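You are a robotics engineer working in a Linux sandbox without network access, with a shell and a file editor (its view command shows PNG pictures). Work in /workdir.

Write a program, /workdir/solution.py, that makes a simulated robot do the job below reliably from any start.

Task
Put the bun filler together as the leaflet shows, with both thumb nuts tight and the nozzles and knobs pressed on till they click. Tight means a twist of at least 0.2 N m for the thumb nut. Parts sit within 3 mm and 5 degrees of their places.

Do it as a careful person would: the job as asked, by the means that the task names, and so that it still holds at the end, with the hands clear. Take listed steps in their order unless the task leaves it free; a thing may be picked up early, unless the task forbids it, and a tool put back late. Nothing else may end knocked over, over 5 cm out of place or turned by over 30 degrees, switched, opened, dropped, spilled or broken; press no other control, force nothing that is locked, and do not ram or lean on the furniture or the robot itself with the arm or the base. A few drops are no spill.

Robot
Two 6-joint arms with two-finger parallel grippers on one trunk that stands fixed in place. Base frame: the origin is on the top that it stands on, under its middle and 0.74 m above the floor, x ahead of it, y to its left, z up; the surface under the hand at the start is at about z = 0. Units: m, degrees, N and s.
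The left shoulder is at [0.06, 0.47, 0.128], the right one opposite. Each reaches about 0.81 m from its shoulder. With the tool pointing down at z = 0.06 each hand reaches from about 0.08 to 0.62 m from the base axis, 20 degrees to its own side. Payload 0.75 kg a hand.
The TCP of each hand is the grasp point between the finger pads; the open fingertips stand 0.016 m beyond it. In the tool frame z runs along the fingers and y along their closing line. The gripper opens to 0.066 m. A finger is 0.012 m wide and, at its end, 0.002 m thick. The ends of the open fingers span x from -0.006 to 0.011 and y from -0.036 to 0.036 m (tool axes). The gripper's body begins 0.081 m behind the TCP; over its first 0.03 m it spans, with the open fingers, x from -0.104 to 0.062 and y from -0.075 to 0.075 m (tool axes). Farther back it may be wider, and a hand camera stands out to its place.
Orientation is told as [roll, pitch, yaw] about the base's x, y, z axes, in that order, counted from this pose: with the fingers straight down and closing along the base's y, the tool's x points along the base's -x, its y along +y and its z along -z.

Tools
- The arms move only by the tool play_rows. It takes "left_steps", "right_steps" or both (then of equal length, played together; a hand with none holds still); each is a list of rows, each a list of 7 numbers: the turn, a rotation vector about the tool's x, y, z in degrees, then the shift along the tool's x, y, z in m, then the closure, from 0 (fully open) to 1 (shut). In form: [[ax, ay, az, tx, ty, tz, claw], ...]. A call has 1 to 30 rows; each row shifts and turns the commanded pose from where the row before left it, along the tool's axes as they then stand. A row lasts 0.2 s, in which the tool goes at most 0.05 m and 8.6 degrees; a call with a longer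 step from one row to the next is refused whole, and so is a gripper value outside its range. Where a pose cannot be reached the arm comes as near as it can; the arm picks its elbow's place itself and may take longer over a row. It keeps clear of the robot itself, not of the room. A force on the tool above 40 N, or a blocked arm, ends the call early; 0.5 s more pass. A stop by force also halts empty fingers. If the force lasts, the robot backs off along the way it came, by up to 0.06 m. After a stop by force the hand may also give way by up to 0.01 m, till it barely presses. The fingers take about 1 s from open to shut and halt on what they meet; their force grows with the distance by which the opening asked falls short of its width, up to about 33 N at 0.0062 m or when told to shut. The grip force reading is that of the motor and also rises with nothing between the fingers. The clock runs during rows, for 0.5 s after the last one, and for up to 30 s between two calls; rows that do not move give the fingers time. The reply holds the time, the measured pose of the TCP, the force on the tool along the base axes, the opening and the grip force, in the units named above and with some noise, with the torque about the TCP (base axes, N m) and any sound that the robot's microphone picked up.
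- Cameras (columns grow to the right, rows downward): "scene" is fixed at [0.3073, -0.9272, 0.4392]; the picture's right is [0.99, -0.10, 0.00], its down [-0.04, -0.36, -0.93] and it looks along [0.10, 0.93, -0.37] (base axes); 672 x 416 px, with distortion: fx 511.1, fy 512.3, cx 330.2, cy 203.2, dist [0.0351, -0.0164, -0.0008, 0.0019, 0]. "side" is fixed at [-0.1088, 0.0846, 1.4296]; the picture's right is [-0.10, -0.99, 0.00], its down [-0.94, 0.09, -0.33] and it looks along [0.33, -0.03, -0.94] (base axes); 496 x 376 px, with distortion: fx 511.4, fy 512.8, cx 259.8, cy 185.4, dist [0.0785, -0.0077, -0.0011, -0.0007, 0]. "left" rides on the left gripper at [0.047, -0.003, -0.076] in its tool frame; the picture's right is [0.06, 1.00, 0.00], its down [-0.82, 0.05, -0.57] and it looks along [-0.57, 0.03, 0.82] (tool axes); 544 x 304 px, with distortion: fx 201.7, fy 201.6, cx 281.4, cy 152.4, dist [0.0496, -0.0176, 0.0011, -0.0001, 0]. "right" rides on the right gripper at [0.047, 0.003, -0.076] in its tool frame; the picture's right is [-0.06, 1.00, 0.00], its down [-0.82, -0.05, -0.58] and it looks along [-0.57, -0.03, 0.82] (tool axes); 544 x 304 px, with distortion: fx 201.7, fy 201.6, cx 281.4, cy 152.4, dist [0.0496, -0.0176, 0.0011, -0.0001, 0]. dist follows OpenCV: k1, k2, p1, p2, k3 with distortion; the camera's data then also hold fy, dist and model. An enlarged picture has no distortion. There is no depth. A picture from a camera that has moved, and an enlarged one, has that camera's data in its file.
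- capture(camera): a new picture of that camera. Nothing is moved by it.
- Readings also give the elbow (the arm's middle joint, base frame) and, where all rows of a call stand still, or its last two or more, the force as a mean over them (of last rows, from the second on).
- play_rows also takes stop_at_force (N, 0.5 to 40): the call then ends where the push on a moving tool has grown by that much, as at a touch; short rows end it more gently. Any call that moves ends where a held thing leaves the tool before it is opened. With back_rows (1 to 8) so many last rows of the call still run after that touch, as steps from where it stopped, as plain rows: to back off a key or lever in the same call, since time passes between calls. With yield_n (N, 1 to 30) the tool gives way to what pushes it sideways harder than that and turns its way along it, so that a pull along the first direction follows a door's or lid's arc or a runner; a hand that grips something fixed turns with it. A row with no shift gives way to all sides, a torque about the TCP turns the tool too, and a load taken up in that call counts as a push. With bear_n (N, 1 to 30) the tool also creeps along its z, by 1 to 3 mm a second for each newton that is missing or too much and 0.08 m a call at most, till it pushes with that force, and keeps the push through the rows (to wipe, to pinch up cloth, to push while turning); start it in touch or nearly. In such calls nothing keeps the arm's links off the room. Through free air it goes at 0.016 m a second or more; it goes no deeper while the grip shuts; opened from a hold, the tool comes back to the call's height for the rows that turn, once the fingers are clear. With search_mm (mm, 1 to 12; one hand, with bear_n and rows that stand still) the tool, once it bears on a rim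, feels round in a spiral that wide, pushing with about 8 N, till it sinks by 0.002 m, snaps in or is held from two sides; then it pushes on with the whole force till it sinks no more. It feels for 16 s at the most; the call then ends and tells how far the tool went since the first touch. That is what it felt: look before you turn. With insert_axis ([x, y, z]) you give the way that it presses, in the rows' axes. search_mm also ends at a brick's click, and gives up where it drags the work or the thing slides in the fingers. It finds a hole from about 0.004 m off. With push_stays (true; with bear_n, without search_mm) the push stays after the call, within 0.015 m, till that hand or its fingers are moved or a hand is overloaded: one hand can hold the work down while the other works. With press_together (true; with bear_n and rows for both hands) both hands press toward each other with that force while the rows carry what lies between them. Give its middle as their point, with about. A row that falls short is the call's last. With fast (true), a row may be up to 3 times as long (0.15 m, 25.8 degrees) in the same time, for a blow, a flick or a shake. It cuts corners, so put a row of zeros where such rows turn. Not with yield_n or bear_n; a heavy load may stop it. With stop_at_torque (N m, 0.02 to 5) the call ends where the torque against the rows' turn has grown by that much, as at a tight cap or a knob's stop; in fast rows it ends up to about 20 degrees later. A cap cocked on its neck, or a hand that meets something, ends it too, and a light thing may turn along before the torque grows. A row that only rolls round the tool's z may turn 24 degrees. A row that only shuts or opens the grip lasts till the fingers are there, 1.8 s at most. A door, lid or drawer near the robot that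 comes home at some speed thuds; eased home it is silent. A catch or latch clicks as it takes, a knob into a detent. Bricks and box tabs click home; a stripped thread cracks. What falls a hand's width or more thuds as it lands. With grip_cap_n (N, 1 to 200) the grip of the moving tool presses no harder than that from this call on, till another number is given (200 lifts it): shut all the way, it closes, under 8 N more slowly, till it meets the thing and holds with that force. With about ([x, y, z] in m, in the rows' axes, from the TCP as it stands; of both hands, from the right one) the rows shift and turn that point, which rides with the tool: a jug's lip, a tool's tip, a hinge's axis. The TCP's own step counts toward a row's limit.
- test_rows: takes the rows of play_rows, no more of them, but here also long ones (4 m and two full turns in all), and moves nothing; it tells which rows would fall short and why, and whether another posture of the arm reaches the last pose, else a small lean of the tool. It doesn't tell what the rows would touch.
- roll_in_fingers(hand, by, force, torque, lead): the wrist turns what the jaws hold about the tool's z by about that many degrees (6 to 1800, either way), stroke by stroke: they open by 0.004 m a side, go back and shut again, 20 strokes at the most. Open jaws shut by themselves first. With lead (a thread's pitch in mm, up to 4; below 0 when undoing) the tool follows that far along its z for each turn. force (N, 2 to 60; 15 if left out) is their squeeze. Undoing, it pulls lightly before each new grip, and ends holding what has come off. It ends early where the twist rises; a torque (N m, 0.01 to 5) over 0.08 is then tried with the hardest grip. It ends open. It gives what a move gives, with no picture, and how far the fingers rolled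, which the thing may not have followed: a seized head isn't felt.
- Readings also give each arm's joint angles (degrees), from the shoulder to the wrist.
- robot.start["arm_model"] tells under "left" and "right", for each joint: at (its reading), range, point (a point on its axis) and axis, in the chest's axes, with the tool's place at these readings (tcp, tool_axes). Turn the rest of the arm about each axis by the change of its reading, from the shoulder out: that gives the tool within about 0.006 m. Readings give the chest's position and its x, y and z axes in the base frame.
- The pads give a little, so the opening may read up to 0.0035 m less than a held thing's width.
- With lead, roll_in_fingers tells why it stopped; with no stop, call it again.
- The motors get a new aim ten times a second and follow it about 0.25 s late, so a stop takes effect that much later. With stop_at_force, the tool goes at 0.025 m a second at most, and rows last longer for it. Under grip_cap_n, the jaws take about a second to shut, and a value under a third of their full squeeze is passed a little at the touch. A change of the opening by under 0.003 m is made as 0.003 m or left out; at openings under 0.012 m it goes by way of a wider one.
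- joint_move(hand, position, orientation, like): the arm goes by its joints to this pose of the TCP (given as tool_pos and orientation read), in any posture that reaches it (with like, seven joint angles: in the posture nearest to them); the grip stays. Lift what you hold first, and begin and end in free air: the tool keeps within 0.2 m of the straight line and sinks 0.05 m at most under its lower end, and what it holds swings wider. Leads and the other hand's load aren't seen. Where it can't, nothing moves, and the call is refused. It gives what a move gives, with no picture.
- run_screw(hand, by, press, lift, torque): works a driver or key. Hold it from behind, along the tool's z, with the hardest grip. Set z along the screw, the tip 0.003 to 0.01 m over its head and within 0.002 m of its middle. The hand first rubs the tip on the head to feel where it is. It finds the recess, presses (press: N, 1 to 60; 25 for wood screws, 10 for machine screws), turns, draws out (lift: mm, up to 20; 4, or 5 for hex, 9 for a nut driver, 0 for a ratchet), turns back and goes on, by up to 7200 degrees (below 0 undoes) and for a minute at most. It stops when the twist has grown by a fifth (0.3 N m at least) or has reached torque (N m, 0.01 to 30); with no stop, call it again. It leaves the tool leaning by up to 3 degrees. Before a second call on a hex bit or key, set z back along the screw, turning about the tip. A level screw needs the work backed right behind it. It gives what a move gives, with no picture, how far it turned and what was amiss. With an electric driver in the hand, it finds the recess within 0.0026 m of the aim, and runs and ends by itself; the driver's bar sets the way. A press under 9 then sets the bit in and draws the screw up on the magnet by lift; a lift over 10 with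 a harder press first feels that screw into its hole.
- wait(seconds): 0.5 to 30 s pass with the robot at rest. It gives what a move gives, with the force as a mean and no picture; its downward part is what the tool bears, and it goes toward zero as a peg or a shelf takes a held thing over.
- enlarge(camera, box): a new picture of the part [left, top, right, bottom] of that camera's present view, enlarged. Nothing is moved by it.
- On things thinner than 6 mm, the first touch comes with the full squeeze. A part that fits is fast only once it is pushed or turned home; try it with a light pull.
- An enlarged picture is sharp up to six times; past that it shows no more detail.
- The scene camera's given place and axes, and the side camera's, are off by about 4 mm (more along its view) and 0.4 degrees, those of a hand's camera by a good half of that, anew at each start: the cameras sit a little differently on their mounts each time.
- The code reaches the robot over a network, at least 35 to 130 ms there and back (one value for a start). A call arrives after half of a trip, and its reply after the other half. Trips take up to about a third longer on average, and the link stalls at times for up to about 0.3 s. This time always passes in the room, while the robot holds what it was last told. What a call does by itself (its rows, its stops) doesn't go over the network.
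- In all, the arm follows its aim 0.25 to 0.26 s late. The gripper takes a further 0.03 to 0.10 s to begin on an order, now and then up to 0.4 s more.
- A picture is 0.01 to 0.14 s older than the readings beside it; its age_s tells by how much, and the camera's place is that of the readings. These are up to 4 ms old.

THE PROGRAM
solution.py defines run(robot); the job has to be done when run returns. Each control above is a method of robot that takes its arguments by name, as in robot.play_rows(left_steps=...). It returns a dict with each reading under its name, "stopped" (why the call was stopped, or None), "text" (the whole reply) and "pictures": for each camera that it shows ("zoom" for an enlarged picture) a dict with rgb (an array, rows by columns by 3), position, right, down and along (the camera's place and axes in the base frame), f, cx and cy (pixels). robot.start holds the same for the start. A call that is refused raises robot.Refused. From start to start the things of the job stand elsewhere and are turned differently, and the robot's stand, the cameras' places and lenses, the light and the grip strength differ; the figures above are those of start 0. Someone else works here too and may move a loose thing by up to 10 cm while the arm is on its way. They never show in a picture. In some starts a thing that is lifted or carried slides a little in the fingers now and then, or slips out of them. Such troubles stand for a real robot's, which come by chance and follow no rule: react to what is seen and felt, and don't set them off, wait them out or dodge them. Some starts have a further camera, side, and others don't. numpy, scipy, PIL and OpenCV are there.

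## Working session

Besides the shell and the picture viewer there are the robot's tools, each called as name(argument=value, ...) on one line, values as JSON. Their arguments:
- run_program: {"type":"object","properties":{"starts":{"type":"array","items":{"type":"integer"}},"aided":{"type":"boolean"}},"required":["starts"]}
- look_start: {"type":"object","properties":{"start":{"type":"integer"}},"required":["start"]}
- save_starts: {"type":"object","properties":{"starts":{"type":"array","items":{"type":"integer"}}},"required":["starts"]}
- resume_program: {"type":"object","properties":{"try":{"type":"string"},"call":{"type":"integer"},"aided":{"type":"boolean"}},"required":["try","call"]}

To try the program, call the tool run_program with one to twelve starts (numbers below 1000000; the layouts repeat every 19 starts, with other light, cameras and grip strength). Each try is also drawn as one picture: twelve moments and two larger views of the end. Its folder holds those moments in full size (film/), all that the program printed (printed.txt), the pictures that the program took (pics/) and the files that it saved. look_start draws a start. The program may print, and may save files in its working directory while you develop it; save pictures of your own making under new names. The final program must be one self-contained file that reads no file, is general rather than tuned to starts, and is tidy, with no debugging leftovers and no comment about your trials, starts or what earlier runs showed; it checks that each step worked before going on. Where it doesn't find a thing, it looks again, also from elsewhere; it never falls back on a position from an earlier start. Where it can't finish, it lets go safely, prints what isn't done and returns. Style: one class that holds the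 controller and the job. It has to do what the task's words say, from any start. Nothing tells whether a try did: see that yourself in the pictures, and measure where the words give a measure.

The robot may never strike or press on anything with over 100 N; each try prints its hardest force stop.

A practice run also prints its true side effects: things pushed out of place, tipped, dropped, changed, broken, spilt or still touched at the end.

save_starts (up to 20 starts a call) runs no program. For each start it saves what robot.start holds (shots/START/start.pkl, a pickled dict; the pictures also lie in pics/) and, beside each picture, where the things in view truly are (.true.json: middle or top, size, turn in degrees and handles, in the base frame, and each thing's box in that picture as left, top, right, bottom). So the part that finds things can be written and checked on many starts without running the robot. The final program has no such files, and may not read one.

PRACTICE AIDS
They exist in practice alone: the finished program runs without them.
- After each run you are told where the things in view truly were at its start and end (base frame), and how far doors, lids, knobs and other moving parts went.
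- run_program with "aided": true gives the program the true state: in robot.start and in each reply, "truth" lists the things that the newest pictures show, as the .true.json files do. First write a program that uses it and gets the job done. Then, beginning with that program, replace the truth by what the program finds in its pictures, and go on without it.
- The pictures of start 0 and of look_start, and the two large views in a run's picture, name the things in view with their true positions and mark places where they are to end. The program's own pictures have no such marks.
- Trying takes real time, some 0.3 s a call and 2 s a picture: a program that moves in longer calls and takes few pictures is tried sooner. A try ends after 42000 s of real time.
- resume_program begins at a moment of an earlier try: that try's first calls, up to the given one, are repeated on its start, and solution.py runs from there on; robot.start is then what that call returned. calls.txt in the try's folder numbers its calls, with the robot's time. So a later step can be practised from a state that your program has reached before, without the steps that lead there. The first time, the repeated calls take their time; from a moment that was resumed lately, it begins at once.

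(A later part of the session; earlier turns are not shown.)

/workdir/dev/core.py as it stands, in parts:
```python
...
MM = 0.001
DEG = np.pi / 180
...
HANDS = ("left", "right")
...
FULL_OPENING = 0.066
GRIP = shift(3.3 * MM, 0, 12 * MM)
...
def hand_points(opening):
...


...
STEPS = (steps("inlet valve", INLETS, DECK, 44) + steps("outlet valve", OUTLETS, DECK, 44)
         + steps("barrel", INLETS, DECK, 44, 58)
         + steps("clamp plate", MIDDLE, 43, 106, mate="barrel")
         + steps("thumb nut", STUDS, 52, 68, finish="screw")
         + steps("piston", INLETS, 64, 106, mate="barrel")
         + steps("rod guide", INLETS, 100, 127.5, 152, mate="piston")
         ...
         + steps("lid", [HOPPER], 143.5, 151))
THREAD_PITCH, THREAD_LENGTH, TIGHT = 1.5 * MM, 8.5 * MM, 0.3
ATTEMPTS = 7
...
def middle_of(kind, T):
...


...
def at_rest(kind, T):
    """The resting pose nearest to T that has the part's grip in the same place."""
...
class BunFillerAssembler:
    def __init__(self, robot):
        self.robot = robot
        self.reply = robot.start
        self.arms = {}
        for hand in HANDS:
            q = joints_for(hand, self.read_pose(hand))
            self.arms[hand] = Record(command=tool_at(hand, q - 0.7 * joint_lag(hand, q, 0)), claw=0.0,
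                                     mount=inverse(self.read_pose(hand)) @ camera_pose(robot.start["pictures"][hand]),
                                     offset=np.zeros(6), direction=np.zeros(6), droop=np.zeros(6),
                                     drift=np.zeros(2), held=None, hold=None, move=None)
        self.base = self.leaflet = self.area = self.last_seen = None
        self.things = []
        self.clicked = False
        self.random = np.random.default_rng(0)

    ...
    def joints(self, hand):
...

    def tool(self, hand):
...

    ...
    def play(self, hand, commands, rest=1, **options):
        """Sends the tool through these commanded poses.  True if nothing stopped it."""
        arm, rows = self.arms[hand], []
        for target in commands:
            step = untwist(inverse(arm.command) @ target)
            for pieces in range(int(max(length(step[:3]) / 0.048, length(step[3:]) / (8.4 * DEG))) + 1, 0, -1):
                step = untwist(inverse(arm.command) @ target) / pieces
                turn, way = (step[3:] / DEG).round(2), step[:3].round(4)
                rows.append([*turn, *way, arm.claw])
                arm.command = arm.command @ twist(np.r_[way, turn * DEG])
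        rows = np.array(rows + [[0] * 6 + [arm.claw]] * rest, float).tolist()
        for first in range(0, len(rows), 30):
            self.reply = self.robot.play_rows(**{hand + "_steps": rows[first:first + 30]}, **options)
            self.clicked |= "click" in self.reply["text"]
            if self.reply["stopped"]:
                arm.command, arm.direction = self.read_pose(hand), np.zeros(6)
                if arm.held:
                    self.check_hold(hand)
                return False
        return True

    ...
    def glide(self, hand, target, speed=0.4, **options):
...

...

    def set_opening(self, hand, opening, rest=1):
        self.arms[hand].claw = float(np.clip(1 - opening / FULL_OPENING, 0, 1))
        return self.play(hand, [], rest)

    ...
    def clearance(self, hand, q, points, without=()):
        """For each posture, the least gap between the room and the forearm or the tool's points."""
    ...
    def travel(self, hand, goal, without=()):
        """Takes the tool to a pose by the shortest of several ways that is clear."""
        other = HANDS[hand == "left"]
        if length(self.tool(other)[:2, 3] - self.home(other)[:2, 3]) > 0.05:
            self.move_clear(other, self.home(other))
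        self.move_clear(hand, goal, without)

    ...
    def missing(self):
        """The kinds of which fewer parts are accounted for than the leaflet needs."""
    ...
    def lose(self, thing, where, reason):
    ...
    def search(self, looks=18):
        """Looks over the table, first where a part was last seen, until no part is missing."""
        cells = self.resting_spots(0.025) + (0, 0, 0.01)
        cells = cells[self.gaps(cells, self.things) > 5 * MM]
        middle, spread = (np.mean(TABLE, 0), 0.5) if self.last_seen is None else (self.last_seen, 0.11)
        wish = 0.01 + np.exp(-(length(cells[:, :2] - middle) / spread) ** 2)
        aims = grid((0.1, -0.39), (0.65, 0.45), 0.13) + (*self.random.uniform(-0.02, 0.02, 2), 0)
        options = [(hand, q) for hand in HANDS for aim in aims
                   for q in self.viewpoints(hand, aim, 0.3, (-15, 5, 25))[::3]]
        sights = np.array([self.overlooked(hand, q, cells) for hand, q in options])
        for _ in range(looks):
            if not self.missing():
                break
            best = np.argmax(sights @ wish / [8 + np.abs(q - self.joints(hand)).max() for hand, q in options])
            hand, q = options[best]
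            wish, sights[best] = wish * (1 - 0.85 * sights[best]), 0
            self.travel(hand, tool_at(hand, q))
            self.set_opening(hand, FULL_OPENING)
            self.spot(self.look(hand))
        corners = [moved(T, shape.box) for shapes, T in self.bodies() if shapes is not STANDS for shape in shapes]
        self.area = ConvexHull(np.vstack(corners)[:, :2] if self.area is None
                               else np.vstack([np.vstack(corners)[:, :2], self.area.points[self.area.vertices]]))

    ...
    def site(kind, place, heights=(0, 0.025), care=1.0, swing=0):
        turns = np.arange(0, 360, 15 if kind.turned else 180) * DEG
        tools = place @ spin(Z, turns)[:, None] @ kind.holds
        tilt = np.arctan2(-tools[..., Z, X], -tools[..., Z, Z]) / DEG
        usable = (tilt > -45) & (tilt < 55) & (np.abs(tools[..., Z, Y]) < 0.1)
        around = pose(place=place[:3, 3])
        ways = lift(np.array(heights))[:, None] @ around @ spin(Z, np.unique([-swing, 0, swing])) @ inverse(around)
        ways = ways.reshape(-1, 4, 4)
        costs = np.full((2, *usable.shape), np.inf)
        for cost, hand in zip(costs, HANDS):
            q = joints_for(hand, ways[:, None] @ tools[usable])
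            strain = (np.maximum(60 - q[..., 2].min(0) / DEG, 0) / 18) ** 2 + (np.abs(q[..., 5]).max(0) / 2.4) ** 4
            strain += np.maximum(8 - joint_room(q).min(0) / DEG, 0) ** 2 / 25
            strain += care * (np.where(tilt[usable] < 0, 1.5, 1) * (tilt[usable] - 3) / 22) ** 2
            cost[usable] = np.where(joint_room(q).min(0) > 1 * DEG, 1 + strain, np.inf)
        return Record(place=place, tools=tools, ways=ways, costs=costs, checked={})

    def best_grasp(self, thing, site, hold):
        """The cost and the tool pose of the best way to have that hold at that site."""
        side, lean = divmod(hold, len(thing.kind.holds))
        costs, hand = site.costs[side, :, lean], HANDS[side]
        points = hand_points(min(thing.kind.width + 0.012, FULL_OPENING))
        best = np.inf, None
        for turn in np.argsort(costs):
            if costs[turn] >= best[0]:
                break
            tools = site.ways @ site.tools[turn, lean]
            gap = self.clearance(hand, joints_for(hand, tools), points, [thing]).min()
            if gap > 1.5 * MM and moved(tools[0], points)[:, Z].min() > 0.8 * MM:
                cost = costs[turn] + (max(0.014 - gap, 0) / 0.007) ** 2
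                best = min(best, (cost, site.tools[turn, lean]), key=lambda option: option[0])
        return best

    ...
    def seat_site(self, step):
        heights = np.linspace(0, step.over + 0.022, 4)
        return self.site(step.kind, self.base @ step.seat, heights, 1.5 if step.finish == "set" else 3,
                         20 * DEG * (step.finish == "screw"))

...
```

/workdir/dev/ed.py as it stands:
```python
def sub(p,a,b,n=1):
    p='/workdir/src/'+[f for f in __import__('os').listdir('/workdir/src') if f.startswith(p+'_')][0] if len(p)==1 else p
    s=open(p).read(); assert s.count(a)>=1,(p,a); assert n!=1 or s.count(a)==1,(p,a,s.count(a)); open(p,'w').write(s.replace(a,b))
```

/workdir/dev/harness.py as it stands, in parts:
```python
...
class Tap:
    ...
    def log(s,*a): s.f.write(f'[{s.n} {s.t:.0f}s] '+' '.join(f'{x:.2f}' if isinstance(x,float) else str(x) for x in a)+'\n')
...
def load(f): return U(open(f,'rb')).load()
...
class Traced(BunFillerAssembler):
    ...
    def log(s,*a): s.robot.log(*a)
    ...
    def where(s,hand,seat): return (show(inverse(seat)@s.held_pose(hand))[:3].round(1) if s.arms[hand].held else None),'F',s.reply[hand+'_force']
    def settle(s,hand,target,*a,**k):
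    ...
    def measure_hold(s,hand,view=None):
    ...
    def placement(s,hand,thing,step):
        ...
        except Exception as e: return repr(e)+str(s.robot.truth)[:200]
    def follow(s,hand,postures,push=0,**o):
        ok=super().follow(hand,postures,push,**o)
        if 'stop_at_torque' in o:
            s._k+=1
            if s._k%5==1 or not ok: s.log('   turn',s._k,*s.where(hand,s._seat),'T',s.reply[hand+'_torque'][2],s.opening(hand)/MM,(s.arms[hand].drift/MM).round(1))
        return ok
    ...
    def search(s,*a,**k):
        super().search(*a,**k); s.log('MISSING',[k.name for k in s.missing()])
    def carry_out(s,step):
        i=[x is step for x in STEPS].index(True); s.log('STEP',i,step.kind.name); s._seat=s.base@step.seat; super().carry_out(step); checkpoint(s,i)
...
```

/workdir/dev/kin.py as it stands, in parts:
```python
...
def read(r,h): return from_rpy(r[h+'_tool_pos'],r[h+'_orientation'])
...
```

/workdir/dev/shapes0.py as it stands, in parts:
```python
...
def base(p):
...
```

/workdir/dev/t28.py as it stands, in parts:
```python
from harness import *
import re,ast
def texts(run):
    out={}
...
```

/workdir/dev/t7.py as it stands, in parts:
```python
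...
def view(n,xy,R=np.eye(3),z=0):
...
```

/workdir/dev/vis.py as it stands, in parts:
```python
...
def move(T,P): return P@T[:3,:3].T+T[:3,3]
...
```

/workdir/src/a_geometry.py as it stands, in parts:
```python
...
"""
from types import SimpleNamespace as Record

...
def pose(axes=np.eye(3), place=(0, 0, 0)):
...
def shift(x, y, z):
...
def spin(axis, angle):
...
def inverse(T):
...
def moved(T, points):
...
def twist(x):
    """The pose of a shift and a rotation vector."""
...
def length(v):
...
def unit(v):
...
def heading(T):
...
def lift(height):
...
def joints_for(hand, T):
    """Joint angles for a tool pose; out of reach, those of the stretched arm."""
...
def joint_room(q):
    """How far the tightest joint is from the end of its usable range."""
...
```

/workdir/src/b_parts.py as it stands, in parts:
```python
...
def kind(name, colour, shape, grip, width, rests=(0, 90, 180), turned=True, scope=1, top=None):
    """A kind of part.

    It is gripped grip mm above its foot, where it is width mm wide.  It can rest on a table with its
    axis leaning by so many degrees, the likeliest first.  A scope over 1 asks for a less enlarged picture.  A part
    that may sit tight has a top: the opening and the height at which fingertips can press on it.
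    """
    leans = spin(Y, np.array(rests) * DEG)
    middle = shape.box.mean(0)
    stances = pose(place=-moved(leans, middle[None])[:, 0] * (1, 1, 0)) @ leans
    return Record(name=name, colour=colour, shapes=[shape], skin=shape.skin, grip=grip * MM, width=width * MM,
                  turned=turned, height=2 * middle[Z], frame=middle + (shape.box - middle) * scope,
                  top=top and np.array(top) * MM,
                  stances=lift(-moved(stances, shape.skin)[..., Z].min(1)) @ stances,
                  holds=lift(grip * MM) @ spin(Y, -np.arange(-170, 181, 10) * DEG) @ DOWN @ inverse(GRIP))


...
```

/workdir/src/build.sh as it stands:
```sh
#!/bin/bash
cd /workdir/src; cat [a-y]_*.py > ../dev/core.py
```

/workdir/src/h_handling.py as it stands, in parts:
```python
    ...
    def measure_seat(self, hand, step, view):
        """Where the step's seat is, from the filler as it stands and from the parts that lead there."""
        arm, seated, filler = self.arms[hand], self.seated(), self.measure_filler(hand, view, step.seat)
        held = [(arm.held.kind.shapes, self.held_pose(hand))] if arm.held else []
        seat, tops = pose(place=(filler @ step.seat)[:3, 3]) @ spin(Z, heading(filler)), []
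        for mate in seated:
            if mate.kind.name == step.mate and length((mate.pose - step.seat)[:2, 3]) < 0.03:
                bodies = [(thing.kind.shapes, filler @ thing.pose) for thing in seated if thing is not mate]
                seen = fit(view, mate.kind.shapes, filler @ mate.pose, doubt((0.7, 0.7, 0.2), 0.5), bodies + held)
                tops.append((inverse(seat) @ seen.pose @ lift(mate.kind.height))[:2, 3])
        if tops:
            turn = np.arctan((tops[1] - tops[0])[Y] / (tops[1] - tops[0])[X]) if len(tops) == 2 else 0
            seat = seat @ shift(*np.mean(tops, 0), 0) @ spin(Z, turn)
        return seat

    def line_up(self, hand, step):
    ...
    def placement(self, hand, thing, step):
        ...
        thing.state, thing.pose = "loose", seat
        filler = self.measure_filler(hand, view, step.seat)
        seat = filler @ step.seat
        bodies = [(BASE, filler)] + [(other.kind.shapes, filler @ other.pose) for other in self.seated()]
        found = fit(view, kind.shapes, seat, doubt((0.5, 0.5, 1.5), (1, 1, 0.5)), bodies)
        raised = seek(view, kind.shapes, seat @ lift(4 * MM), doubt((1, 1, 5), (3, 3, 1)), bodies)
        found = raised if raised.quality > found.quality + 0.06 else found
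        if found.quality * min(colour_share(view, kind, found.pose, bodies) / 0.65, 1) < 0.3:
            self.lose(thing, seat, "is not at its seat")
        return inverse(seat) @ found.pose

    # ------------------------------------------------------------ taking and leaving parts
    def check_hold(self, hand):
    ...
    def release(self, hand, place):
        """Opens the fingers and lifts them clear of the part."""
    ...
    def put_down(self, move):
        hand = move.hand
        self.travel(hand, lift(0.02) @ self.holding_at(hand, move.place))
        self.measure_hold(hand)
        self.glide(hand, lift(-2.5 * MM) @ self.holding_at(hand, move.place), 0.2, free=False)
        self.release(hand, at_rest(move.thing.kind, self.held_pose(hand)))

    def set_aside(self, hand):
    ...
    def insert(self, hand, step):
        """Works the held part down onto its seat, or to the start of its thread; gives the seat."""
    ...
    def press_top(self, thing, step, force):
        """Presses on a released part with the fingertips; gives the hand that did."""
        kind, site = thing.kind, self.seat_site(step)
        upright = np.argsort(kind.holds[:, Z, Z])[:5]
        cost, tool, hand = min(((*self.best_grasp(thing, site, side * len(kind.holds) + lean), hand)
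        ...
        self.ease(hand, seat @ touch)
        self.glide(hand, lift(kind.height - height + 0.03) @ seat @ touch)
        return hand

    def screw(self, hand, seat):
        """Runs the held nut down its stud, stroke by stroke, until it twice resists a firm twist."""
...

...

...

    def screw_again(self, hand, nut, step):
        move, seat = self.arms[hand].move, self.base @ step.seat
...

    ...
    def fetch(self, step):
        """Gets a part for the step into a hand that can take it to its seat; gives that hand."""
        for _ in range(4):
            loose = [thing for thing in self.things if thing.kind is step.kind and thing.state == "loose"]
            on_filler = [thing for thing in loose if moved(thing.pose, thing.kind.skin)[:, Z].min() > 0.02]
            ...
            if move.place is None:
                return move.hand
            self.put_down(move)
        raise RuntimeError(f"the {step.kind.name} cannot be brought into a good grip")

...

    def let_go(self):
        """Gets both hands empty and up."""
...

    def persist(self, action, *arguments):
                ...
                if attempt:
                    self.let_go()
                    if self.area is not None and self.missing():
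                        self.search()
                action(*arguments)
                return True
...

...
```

```bash
cd /workdir && PYTHONPATH=dev python - <<'E'
from ed import sub
sub('d','''            for pieces in range(int(max(length(step[:3]) / 0.048, length(step[3:]) / (8.4 * DEG))) + 1, 0, -1):
''','''            most = (23 if length(step[:5]) < 1e-6 else 8.4) * DEG
            for pieces in range(int(max(length(step[:3]) / 0.048, length(step[3:]) / most)) + 1, 0, -1):
''')
sub('d','''            self.clicked |= "click" in self.reply["text"]
''','''            for sound in re.findall("snap|click|pop", str(self.reply.get("heard"))):
                self.clicked = sound != "pop"
''')
sub('a','from types import','import re\nfrom types import')
sub('d','''    def set_opening(self''','''    def roll(self, hand, angle, pace=22 * DEG, **options):
        """Turns the last joint alone, so that the others, held by friction, keep their place."""
        angles = np.linspace(0, angle, int(abs(angle) / pace) + 2)[1:]
        return self.play(hand, self.arms[hand].command @ spin(Z, angles), 0, **options)

    def set_opening(self''')
sub('g','''        around = pose(place=place[:3, 3])
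        ways = lift(np.array(heights))[:, None] @ around @ spin(Z, np.unique([-swing, 0, swing])) @ inverse(around)
        ways = ways.reshape(-1, 4, 4)
''','''        ways = lift(np.array(heights))
''')
sub('g','''            strain = (np.maximum(60 - q[..., 2].min(0) / DEG, 0) / 18) ** 2 + (np.abs(q[..., 5]).max(0) / 2.4) ** 4
            strain += np.maximum(8 - joint_room(q).min(0) / DEG, 0) ** 2 / 25
            strain += care * (np.where(tilt[usable] < 0, 1.5, 1) * (tilt[usable] - 3) / 22) ** 2
''','''            strain = (np.maximum(62 - q[..., 2].min(0) / DEG, 0) / 18) ** 2
            strain = care * (strain + (np.where(tilt[usable] < 0, 1.5, 1) * (tilt[usable] - 3) / 22) ** 2)
            strain += np.maximum(8 - joint_room(q).min(0) / DEG, 0) ** 2 / 25
            strain += ((np.abs(q[..., 5]).max(0) + swing) / 2.4) ** 4
''')
sub('g','ways=ways, costs=costs, checked={})','ways=ways, rolls=spin(Z, np.unique([-swing, 0, swing])),\n                      costs=costs, checked={})')
sub('g','''            tools = site.ways @ site.tools[turn, lean]
''','''            tools = (site.ways[:, None] @ site.tools[turn, lean] @ site.rolls).reshape(-1, 4, 4)
''')
sub('g','points = hand_points(min(thing.kind.width + 0.012, FULL_OPENING))','points = hand_points(min(thing.kind.width + 0.012, FULL_OPENING))')
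sub('b','THREAD_PITCH, THREAD_LENGTH, TIGHT = 1.5 * MM, 8.5 * MM, 0.3','THREAD_PITCH, THREAD_LENGTH, TIGHT = 1.25 * MM, 8 * MM, 0.3\nROLLING_GRIP = shift(1.5 * MM, 0, 12 * MM)')
s=open('src/h_handling.py').read(); i=s.index('    def screw(self'); j=s.index('    def screw_again')
s=s[:i]+'''    def stroke_range(self, hand, tool, opening):
        """How far the wrist may roll back and on from that pose with the fingers beside a nut."""
        angles = np.arange(-48, 49, 3) * DEG
        rolled = tool @ spin(Z, angles)
        blocked = np.abs(rolled[:, Z, Y]) > np.sin(8 * DEG)
        for height in (0, THREAD_LENGTH):
            q = joints_for(hand, lift(height) @ rolled)
            blocked |= (self.clearance(hand, q, hand_points(opening)) < 3 * MM) | (joint_room(q) < 2 * DEG)
        return (angles[blocked & (angles < -13 * DEG)].max(initial=-51 * DEG) + 3 * DEG,
                angles[blocked & (angles > 13 * DEG)].min(initial=51 * DEG) - 3 * DEG)

    def screw(self, hand, seat):
        """Runs the held nut down its stud, stroke by stroke.  True once it has twice resisted a firm twist."""
        arm, kind = self.arms[hand], self.arms[hand].held.kind
        opening = kind.width + 0.0085
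        home = pose(arm.move.put[:3, :3], (seat @ lift(kind.grip))[:3, 3]) @ inverse(ROLLING_GRIP)
        first, last = self.stroke_range(hand, home, opening)
        height, level, firm = np.clip(self.height(hand, seat), 0, THREAD_LENGTH), None, 0
        for stroke in range(int(1.5 * THREAD_LENGTH / THREAD_PITCH * 2 * np.pi / (last - first))):
            sweep_angle = last - first * (stroke > 0)
            if stroke * (last - first) < 150 * DEG:
                self.follow(hand, [self.joints(hand)], push=2)
                level = None
            start = arm.command
            if self.roll(hand, sweep_angle, (20 if height > 1.5 * MM else 9) * DEG, stop_at_torque=TIGHT):
                height, firm = max(height - sweep_angle * THREAD_PITCH / (2 * np.pi), 0), 0
            else:
                firm += "torque" in self.reply["stopped"]
                sweep_angle, level = heading(inverse(start) @ arm.command), None
                self.play(hand, [start @ spin(Z, sweep_angle)], 0)
            if firm == 2:
                return True
            self.set_opening(hand, opening)
            self.roll(hand, first * (stroke == 0) - sweep_angle)
            if level is None or level > height + 2 * MM:
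                level = max(height - MM, 0)
                self.settle(hand, lift(level) @ home @ spin(Z, first), (1.5, 1.5), 3)
            self.set_opening(hand, 0)
            self.check_hold(hand)
        return False

'''+s[j:]
open('src/h_handling.py','w').write(s)
sub('h','''            self.measure_hold(hand)
            if self.height(hand, seat) < bottom + 3 * MM or self.clicked:
                return seat
''','''            return seat
''')
sub('h','''        return inverse(seat) @ found.pose
''','''        error, sight = inverse(seat) @ found.pose, unit((inverse(seat) @ view.pose)[:3, 3] - (0, 0, kind.height / 2))
        depth = middle_of(kind, error)[:2] @ sight[:2] / max(sight[:2] @ sight[:2], 0.3)
        return shift(*-sight * np.clip(depth, -6 * MM, 6 * MM)) @ error
''')
s=open('src/h_handling.py').read(); i=s.index('    def carry_out'); j=s.index('    def let_go')
s=s[:i]+'''    def left_at_seat(self, step):
        """A part that was lost over the step's seat, and so may stand there."""
        seat = self.base @ step.seat
        if (self.last_seen is None or length(self.last_seen - seat[:2, 3]) > 0.03
                or not any(kind is step.kind for kind in self.missing())):
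            return None
        self.things.append(Record(kind=step.kind, pose=seat, state="loose"))
        return self.things[-1]

    def carry_out(self, step):
        """Fits one part and makes sure that it is home: by sight, and by its click or its twist."""
        thing, tight = self.left_at_seat(step), False
        if thing is None:
            self.fetch(step)
            thing, self.clicked = self.arms[self.hand].held, False
            seat = self.insert(self.hand, step)
            tight = step.finish == "screw" and self.screw(self.hand, seat)
            self.release(self.hand, seat)
        for force in (20, 25, 29, None):
            error = self.placement(self.hand, thing, step)
            thing.pose = at_rest(thing.kind, self.base @ step.seat @ error)
            miss = middle_of(thing.kind, error) - middle_of(thing.kind, np.eye(4))
            home = length(miss[:2]) < 2.5 * MM and miss[Z] < 2.2 * MM and error[Z, Z] > np.cos(4.5 * DEG)
            if home and {"set": True, "click": self.clicked, "screw": tight}[step.finish]:
                thing.state, thing.pose = "seated", step.seat
                return
            if force and step.finish == "screw" and miss[Z] < THREAD_LENGTH + 3 * MM:
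                tight = self.screw_again(self.hand, thing, step)
            elif force and thing.kind.top is not None and miss[Z] < step.gate:
                self.press_top(thing, step, force)
            else:
                raise RuntimeError(f"the {thing.kind.name} is not home")

'''+s[j:]
open('src/h_handling.py','w').write(s)
sub('h','''can take it to its seat; gives that hand."""
        for _ in range(4):
''','''can take it to its seat."""
        if self.last_seen is not None or any(kind is step.kind for kind in self.missing()):
            self.search()
        for _ in range(4):
''')
sub('h','''                return move.hand
''','''                return
''')
sub('h','''with the fingertips; gives the hand that did."""''','''with the fingertips."""''')
sub('h','''        self.glide(hand, lift(kind.height - height + 0.03) @ seat @ touch)
        return hand
''','''        self.glide(hand, lift(kind.height - height + 0.03) @ seat @ touch)
''')
sub('h','''                    self.let_go()
                    if self.area is not None and self.missing():
                        self.search()
''','''                    self.let_go()
''')
sub('h','''            self.lose(thing, seat, "is not at its seat")''','''            self.lose(thing, seat @ shift(0.02, 0.03, 0), "is not at its seat")''')
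sub('d','''        other = HANDS[hand == "left"]
''','''        self.hand, other = hand, HANDS[hand == "left"]
''')
sub('d','self.base = self.leaflet = self.area = self.last_seen = None','self.base = self.leaflet = self.area = self.last_seen = self.hand = None')
sub('f','''        corners = [moved(T, shape.box)''','''        self.last_seen = None
        corners = [moved(T, shape.box)''')
sub('dev/harness.py','''    def follow(s,hand,postures,push=0,**o):
        ok=super().follow(hand,postures,push,**o)
''','''    def roll(s,hand,*a,**o):
        ok=super().roll(hand,*a,**o)
''')
E
bash src/build.sh; cd dev; cat > t32.py <<'E'
from harness import *
import json,glob
def world(n,upto):
    s=BunFillerAssembler.__new__(BunFillerAssembler); s.area=None; s.leaflet=None
    for f in glob.glob(f'/workdir/shots/{n}/pics/*.true.json'):
        for t in json.load(open(f))['things']:
            if t['name']=='filler base': th=t
    s.base=shift(th['centre'][0]+.004,th['centre'][1],0)@spin(Z,th['yaw']*DEG); s.leaflet=shift(th['centre'][0]+.145,th['centre'][1]-.03,0)
    s.things=[Record(kind=st.kind,pose=st.seat,state='seated') for st in STEPS[:upto]]; return s
if __name__=='__main__':
  for n in (0,1,2,3,4,5,6,7,9,10,12,18):
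    out=[]
    for i in map(int,sys.argv[1:]):
        s=world(n,i); step=STEPS[i]; site=s.seat_site(step); th=Record(kind=step.kind); o=[]
        for h in np.flatnonzero(np.isfinite(site.costs.min(1).ravel())):
            c,T=s.best_grasp(th,site,h)
            if T is not None: o.append((c,h,T))
        o.sort(key=lambda x:x[0])
        for c,h,T in o[:2]:
            hand=HANDS[h//36]; q=joints_for(hand,T); r=np.array(s.stroke_range(hand,T@GRIP@inverse(ROLLING_GRIP),.036))/DEG if step.finish=='screw' else ''
            out.append(f'{i}:{hand[0]} c{c:.1f} lean{(h%36)*10-170} e{q[2]/DEG:.0f} {r}')
    print(n,' | '.join(out))
E
python t32.py 7 8
```

```text
0 7:r c12.0 lean20 e44 [-12.  12.] | 7:r c17.2 lean-20 e47 [-18.  18.] | 8:r c1.2 lean0 e74 [-48.  48.] | 8:r c1.6 lean10 e85 [-48.  48.]
1 7:l c6.0 lean0 e63 [-21.  21.] | 7:r c7.0 lean20 e56 [-12.  12.] | 8:r c1.2 lean0 e83 [-48.  48.] | 8:r c1.6 lean10 e94 [-48.  48.]
2 7:r c4.8 lean0 e68 [-21.  36.] | 7:r c5.1 lean10 e57 [-33.  21.] | 8:l c2.4 lean10 e59 [-48.  48.] | 8:l c3.4 lean20 e74 [-24.  24.]
3 7:r c6.3 lean20 e60 [-12.  12.] | 7:r c7.7 lean10 e45 [-33.  33.] | 8:r c1.2 lean0 e83 [-48.  48.] | 8:r c1.6 lean10 e93 [-48.  48.]
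4 7:l c3.4 lean10 e81 [-33.  33.] | 7:l c4.8 lean-10 e80 [-42.  33.] | 8:l c4.3 lean10 e52 [-33.  33.] | 8:r c4.6 lean20 e56 [-24.  24.]
5 7:r c4.1 lean10 e53 [-33.  33.] | 7:r c5.8 lean20 e67 [-12.  12.] | 8:r c1.2 lean0 e90 [-48.  48.] | 8:r c1.6 lean10 e100 [-48.  48.]
6 7:l c6.0 lean0 e61 [-27.  21.] | 7:l c8.0 lean10 e51 [-39.  18.] | 8:r c1.6 lean10 e70 [-48.  48.] | 8:r c2.8 lean0 e55 [-48.  48.]
7 7:r c6.2 lean20 e61 [-12.  12.] | 7:r c7.2 lean10 e46 [-33.  33.] | 8:r c1.2 lean0 e84 [-48.  48.] | 8:r c1.6 lean10 e94 [-48.  48.]
9 7:l c4.3 lean10 e59 [-24.  33.] | 7:l c5.5 lean0 e70 [-27.  21.] | 8:r c1.6 lean10 e69 [-48.  48.] | 8:r c3.3 lean0 e54 [-48.  48.]
10 7:l c9.3 lean0 e49 [-27.  21.] | 7:r c17.3 lean50 e64 [-12.  12.] | 8:r c1.2 lean0 e65 [-48.  48.] | 8:r c1.6 lean10 e78 [-48.  48.]
12 7:r c17.3 lean50 e68 [-12.  12.] | 7:l c17.6 lean50 e66 [-12.  12.] | 8:r c1.4 lean0 e62 [-48.  48.] | 8:r c1.6 lean10 e75 [-48.  48.]
18 7:r c6.6 lean20 e58 [-12.  12.] | 7:r c9.4 lean10 e45 [-48.  18.] | 8:r c1.2 lean0 e82 [-48.  48.] | 8:r c1.6 lean10 e92 [-48.  48.]
```

```bash
cd /workdir/dev; cat > t33.py <<'E'
from t32 import *
for n in (0,3,10,12):
    s=world(n,7); step=STEPS[7]; seat=s.base@step.seat; pts=hand_points(.034); res=[]
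    for hand in HANDS:
      for lean in range(-45,46,5):
        best=None
        for turn in range(0,360,5):
            T=seat@spin(Z,turn*DEG)@lift(.016)@spin(Y,-lean*DEG)@DOWN@inverse(ROLLING_GRIP)
            q=joints_for(hand,T)
            if joint_room(q)<2*DEG or abs(q[5])>2.4: continue
            a=np.arange(-36,37,3)*DEG; g=np.minimum(*[s.clearance(hand,joints_for(hand,lift(h)@T@spin(Z,a)),pts) for h in (0,.008)])
            bl=g<2.5*MM
            if bl[12]: continue
            lo=a[bl&(a<0)].max(initial=-39*DEG)+3*DEG; hi=a[bl&(a>0)].min(initial=39*DEG)-3*DEG; r=min(-lo,hi)/DEG
            e=joints_for(hand,lift(.008)@T)[2]/DEG
            sc=min(r,21)+min(e,55)/3
            if best is None or sc>best[0]: best=(sc,f'{hand[0]} lean{lean} turn{turn} e{e:.0f} ±{r:.0f}')
        if best and best[0]>20: res.append(best[1])
    print(n,res)
E
time python t33.py
```

```text
0 ['l lean-45 turn285 e66 ±6', 'l lean-35 turn285 e62 ±3', 'l lean0 turn175 e34 ±15', 'l lean5 turn165 e20 ±15', 'l lean40 turn105 e64 ±3', 'l lean45 turn105 e66 ±30', 'r lean-45 turn285 e73 ±6', 'r lean-35 turn285 e64 ±3', 'r lean-30 turn0 e60 ±9', 'r lean-25 turn0 e53 ±12', 'r lean-20 turn0 e45 ±18', 'r lean-15 turn5 e31 ±33', 'r lean15 turn180 e32 ±18', 'r lean20 turn180 e44 ±12', 'r lean25 turn180 e52 ±9', 'r lean30 turn180 e59 ±3', 'r lean40 turn105 e68 ±3', 'r lean45 turn105 e73 ±30']
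3 ['l lean-45 turn285 e53 ±6', 'l lean45 turn105 e53 ±30', 'r lean-45 turn285 e85 ±6', 'r lean-35 turn285 e77 ±3', 'r lean-30 turn0 e72 ±9', 'r lean-25 turn0 e67 ±12', 'r lean-20 turn0 e61 ±18', 'r lean-15 turn0 e54 ±36', 'r lean-10 turn5 e45 ±36', 'r lean5 turn175 e34 ±24', 'r lean10 turn170 e47 ±24', 'r lean15 turn180 e53 ±18', 'r lean20 turn180 e60 ±12', 'r lean25 turn180 e66 ±9', 'r lean30 turn180 e71 ±3', 'r lean40 turn105 e80 ±3', 'r lean45 turn105 e84 ±30']
10 ['l lean-45 turn285 e76 ±6', 'l lean-35 turn285 e72 ±3', 'l lean-15 turn340 e24 ±15', 'l lean-10 turn345 e31 ±21', 'l lean0 turn180 e47 ±21', 'l lean5 turn175 e39 ±24', 'l lean10 turn170 e30 ±24', 'l lean40 turn105 e74 ±3', 'l lean45 turn105 e76 ±30', 'r lean-45 turn285 e61 ±6', 'r lean-30 turn0 e47 ±9', 'r lean25 turn180 e35 ±9', 'r lean40 turn105 e55 ±3', 'r lean45 turn105 e60 ±30']
12 ['l lean-45 turn285 e64 ±6', 'l lean-35 turn285 e59 ±3', 'l lean40 turn105 e61 ±3', 'l lean45 turn105 e64 ±30', 'r lean-45 turn285 e64 ±6', 'r lean-35 turn285 e53 ±3', 'r lean-30 turn0 e44 ±9', 'r lean-25 turn0 e34 ±12', 'r lean40 turn105 e58 ±3', 'r lean45 turn105 e63 ±30']
real	0m49.878s
user	0m49.361s
sys	0m0.228s
```

```bash
cd /workdir && PYTHONPATH=dev python - <<'E'
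from ed import sub
sub('b','np.arange(-170, 181, 10)','np.arange(-175, 181, 5)')
sub('b','''ROLLING_GRIP = shift(1.5 * MM, 0, 12 * MM)
''','''ROLLING_GRIP, ROLLING_LEAN = shift(1.5 * MM, 0, 12 * MM), np.cos(23 * DEG)
''')
s=open('src/b_parts.py').read()
s+='''

def swung(tool, seat, angles):
    """Tool poses that turn a nut clockwise by the angles: by a mere roll, unless the tool leans far."""
    if -tool[Z, Z] > ROLLING_LEAN:
        return tool @ spin(Z, angles)
    return seat @ spin(Z, -angles) @ inverse(seat) @ tool
'''
open('src/b_parts.py','w').write(s)
sub('g','''rolls=spin(Z, np.unique([-swing, 0, swing])),
                      costs=costs, checked={})''','''swing=np.unique([-swing, 0, swing]), costs=costs, checked={})''')
sub('g','''(site.ways[:, None] @ site.tools[turn, lean] @ site.rolls).reshape(-1, 4, 4)''','''(site.ways[:, None] @ swung(site.tools[turn, lean], site.place, site.swing)).reshape(-1, 4, 4)''')
sub('g','''1.5 if step.finish == "set" else 3,
                         20 * DEG * (step.finish == "screw"))''','''1.5 if step.finish == "set" else 2,
                         17 * DEG * (step.finish == "screw"))''')
sub('g','usable = (tilt > -45) & (tilt < 55)','usable = (tilt > -43) & (tilt < 53)')
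sub('h','np.argsort(kind.holds[:, Z, Z])[:5]','np.argsort(kind.holds[:, Z, Z])[:9]')
s=open('src/h_handling.py').read(); i=s.index('    def stroke_range'); j=s.index('    def screw_again')
s=s[:i]+'''    def stroke_range(self, hand, tool, seat, opening):
        """How far the tool may swing back and on from that pose with its fingers beside a nut."""
        angles = np.arange(-48, 49, 3) * DEG
        tools = swung(tool, seat, angles)
        blocked = np.abs(tools[:, Z, Y]) > np.sin(8 * DEG)
        for height in (0, THREAD_LENGTH):
            q = joints_for(hand, lift(height) @ tools)
            blocked |= (self.clearance(hand, q, hand_points(opening)) < 3 * MM) | (joint_room(q) < 2 * DEG)
            blocked |= q[:, 2] < min(q[len(q) // 2, 2] - 5 * DEG, 45 * DEG)
        return (angles[blocked & (angles < -13 * DEG)].max(initial=-51 * DEG) + 3 * DEG,
                angles[blocked & (angles > 13 * DEG)].min(initial=51 * DEG) - 3 * DEG)

    def screw(self, hand, seat):
        """Runs the held nut down its stud, stroke by stroke.  True once it has twice resisted a firm twist."""
        arm, kind = self.arms[hand], self.arms[hand].held.kind
        home = pose(arm.move.put[:3, :3], (seat @ lift(kind.grip))[:3, 3]) @ inverse(ROLLING_GRIP)
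        opening, rolling = kind.width + 7 * MM, -home[Z, Z] > ROLLING_LEAN
        first, last = self.stroke_range(hand, home, seat, opening)
        advance = (last - first) / (2 * np.pi) * THREAD_PITCH
        height, level, firm = np.clip(self.height(hand, seat), 0, THREAD_LENGTH), np.inf, 0
        for stroke in range(int(1.6 * THREAD_LENGTH / advance)):
            self.set_opening(hand, opening)
            if rolling and level < height + 1.5 * MM:
                self.roll(hand, first - last)
            else:
                level = max(height - MM, 0)
                self.settle(hand, swung(lift(level) @ home, seat, first), (1.5, 1.5), 3)
            self.set_opening(hand, 0)
            self.check_hold(hand)
            push = 2 * (stroke * (last - first) < 90 * DEG)
            if rolling and not push:
                free = self.roll(hand, last - first, (20 if height > MM else 10) * DEG, stop_at_torque=TIGHT)
            else:
                angles = np.linspace(first, last, int((last - first) / (8 * DEG)) + 2)
                free = self.follow(hand, joints_for(hand, swung(lift(level) @ home, seat, angles)), push,
                                   stop_at_torque=TIGHT)
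            firm = 0 if free else firm + ("torque" in self.reply["stopped"])
            if firm == 2:
                return True
            height = max(height - advance * free, 0)
            level = level if free and not push else np.inf
        return False

'''+s[j:]
open('src/h_handling.py','w').write(s)
sub('dev/harness.py','''    def roll(s,hand,*a,**o):
        ok=super().roll(hand,*a,**o)
''','''    def stroke_range(s,*a):
        r=super().stroke_range(*a); s.log('STROKES',np.array(r)/DEG); return r
    def play(s,hand,*a,**o):
        ok=super().play(hand,*a,**o)
''')
sub('dev/t32.py',"s.stroke_range(hand,T@GRIP@inverse(ROLLING_GRIP),.036)","s.stroke_range(hand,T@GRIP@inverse(ROLLING_GRIP),site.place,.0346)")
sub('dev/t32.py',"h//36","h//72"); sub('dev/t32.py',"(h%36)*10-170","(h%72)*5-175")
E
bash src/build.sh; cd dev; time python t32.py 7
```

```text
0 7:r c8.6 lean20 e44 [-12.  12.] | 7:r c12.1 lean15 e38 [-30.  12.]
1 7:l c4.3 lean5 e56 [-18.  27.] | 7:l c4.8 lean0 e63 [-21.  21.]
2 7:r c2.8 lean5 e64 [-24.  36.] | 7:r c3.9 lean0 e68 [-21.  36.]
3 7:r c4.3 lean15 e53 [-18.  18.] | 7:r c4.7 lean20 e60 [-12.  12.]
4 7:l c2.8 lean5 e84 [-33.  27.] | 7:l c2.9 lean10 e81 [-33.  33.]
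5 7:r c3.0 lean10 e53 [-33.  33.] | 7:r c3.2 lean15 e61 [-18.  18.]
6 7:l c4.3 lean5 e54 [-24.  27.] | 7:l c4.7 lean0 e61 [-27.  21.]
7 7:r c4.1 lean15 e54 [-18.  18.] | 7:r c4.7 lean20 e61 [-12.  12.]
9 7:l c3.1 lean5 e65 [-27.  27.] | 7:l c3.6 lean10 e59 [-24.  33.]
10 7:l c6.9 lean0 e49 [-27.  21.] | 7:l c9.1 lean5 e41 [-27.  27.]
12 
18 7:r c4.8 lean15 e51 [-18.  18.] | 7:r c4.9 lean20 e58 [-12.  12.]
real	0m17.089s
user	0m16.832s
sys	0m0.131s
```

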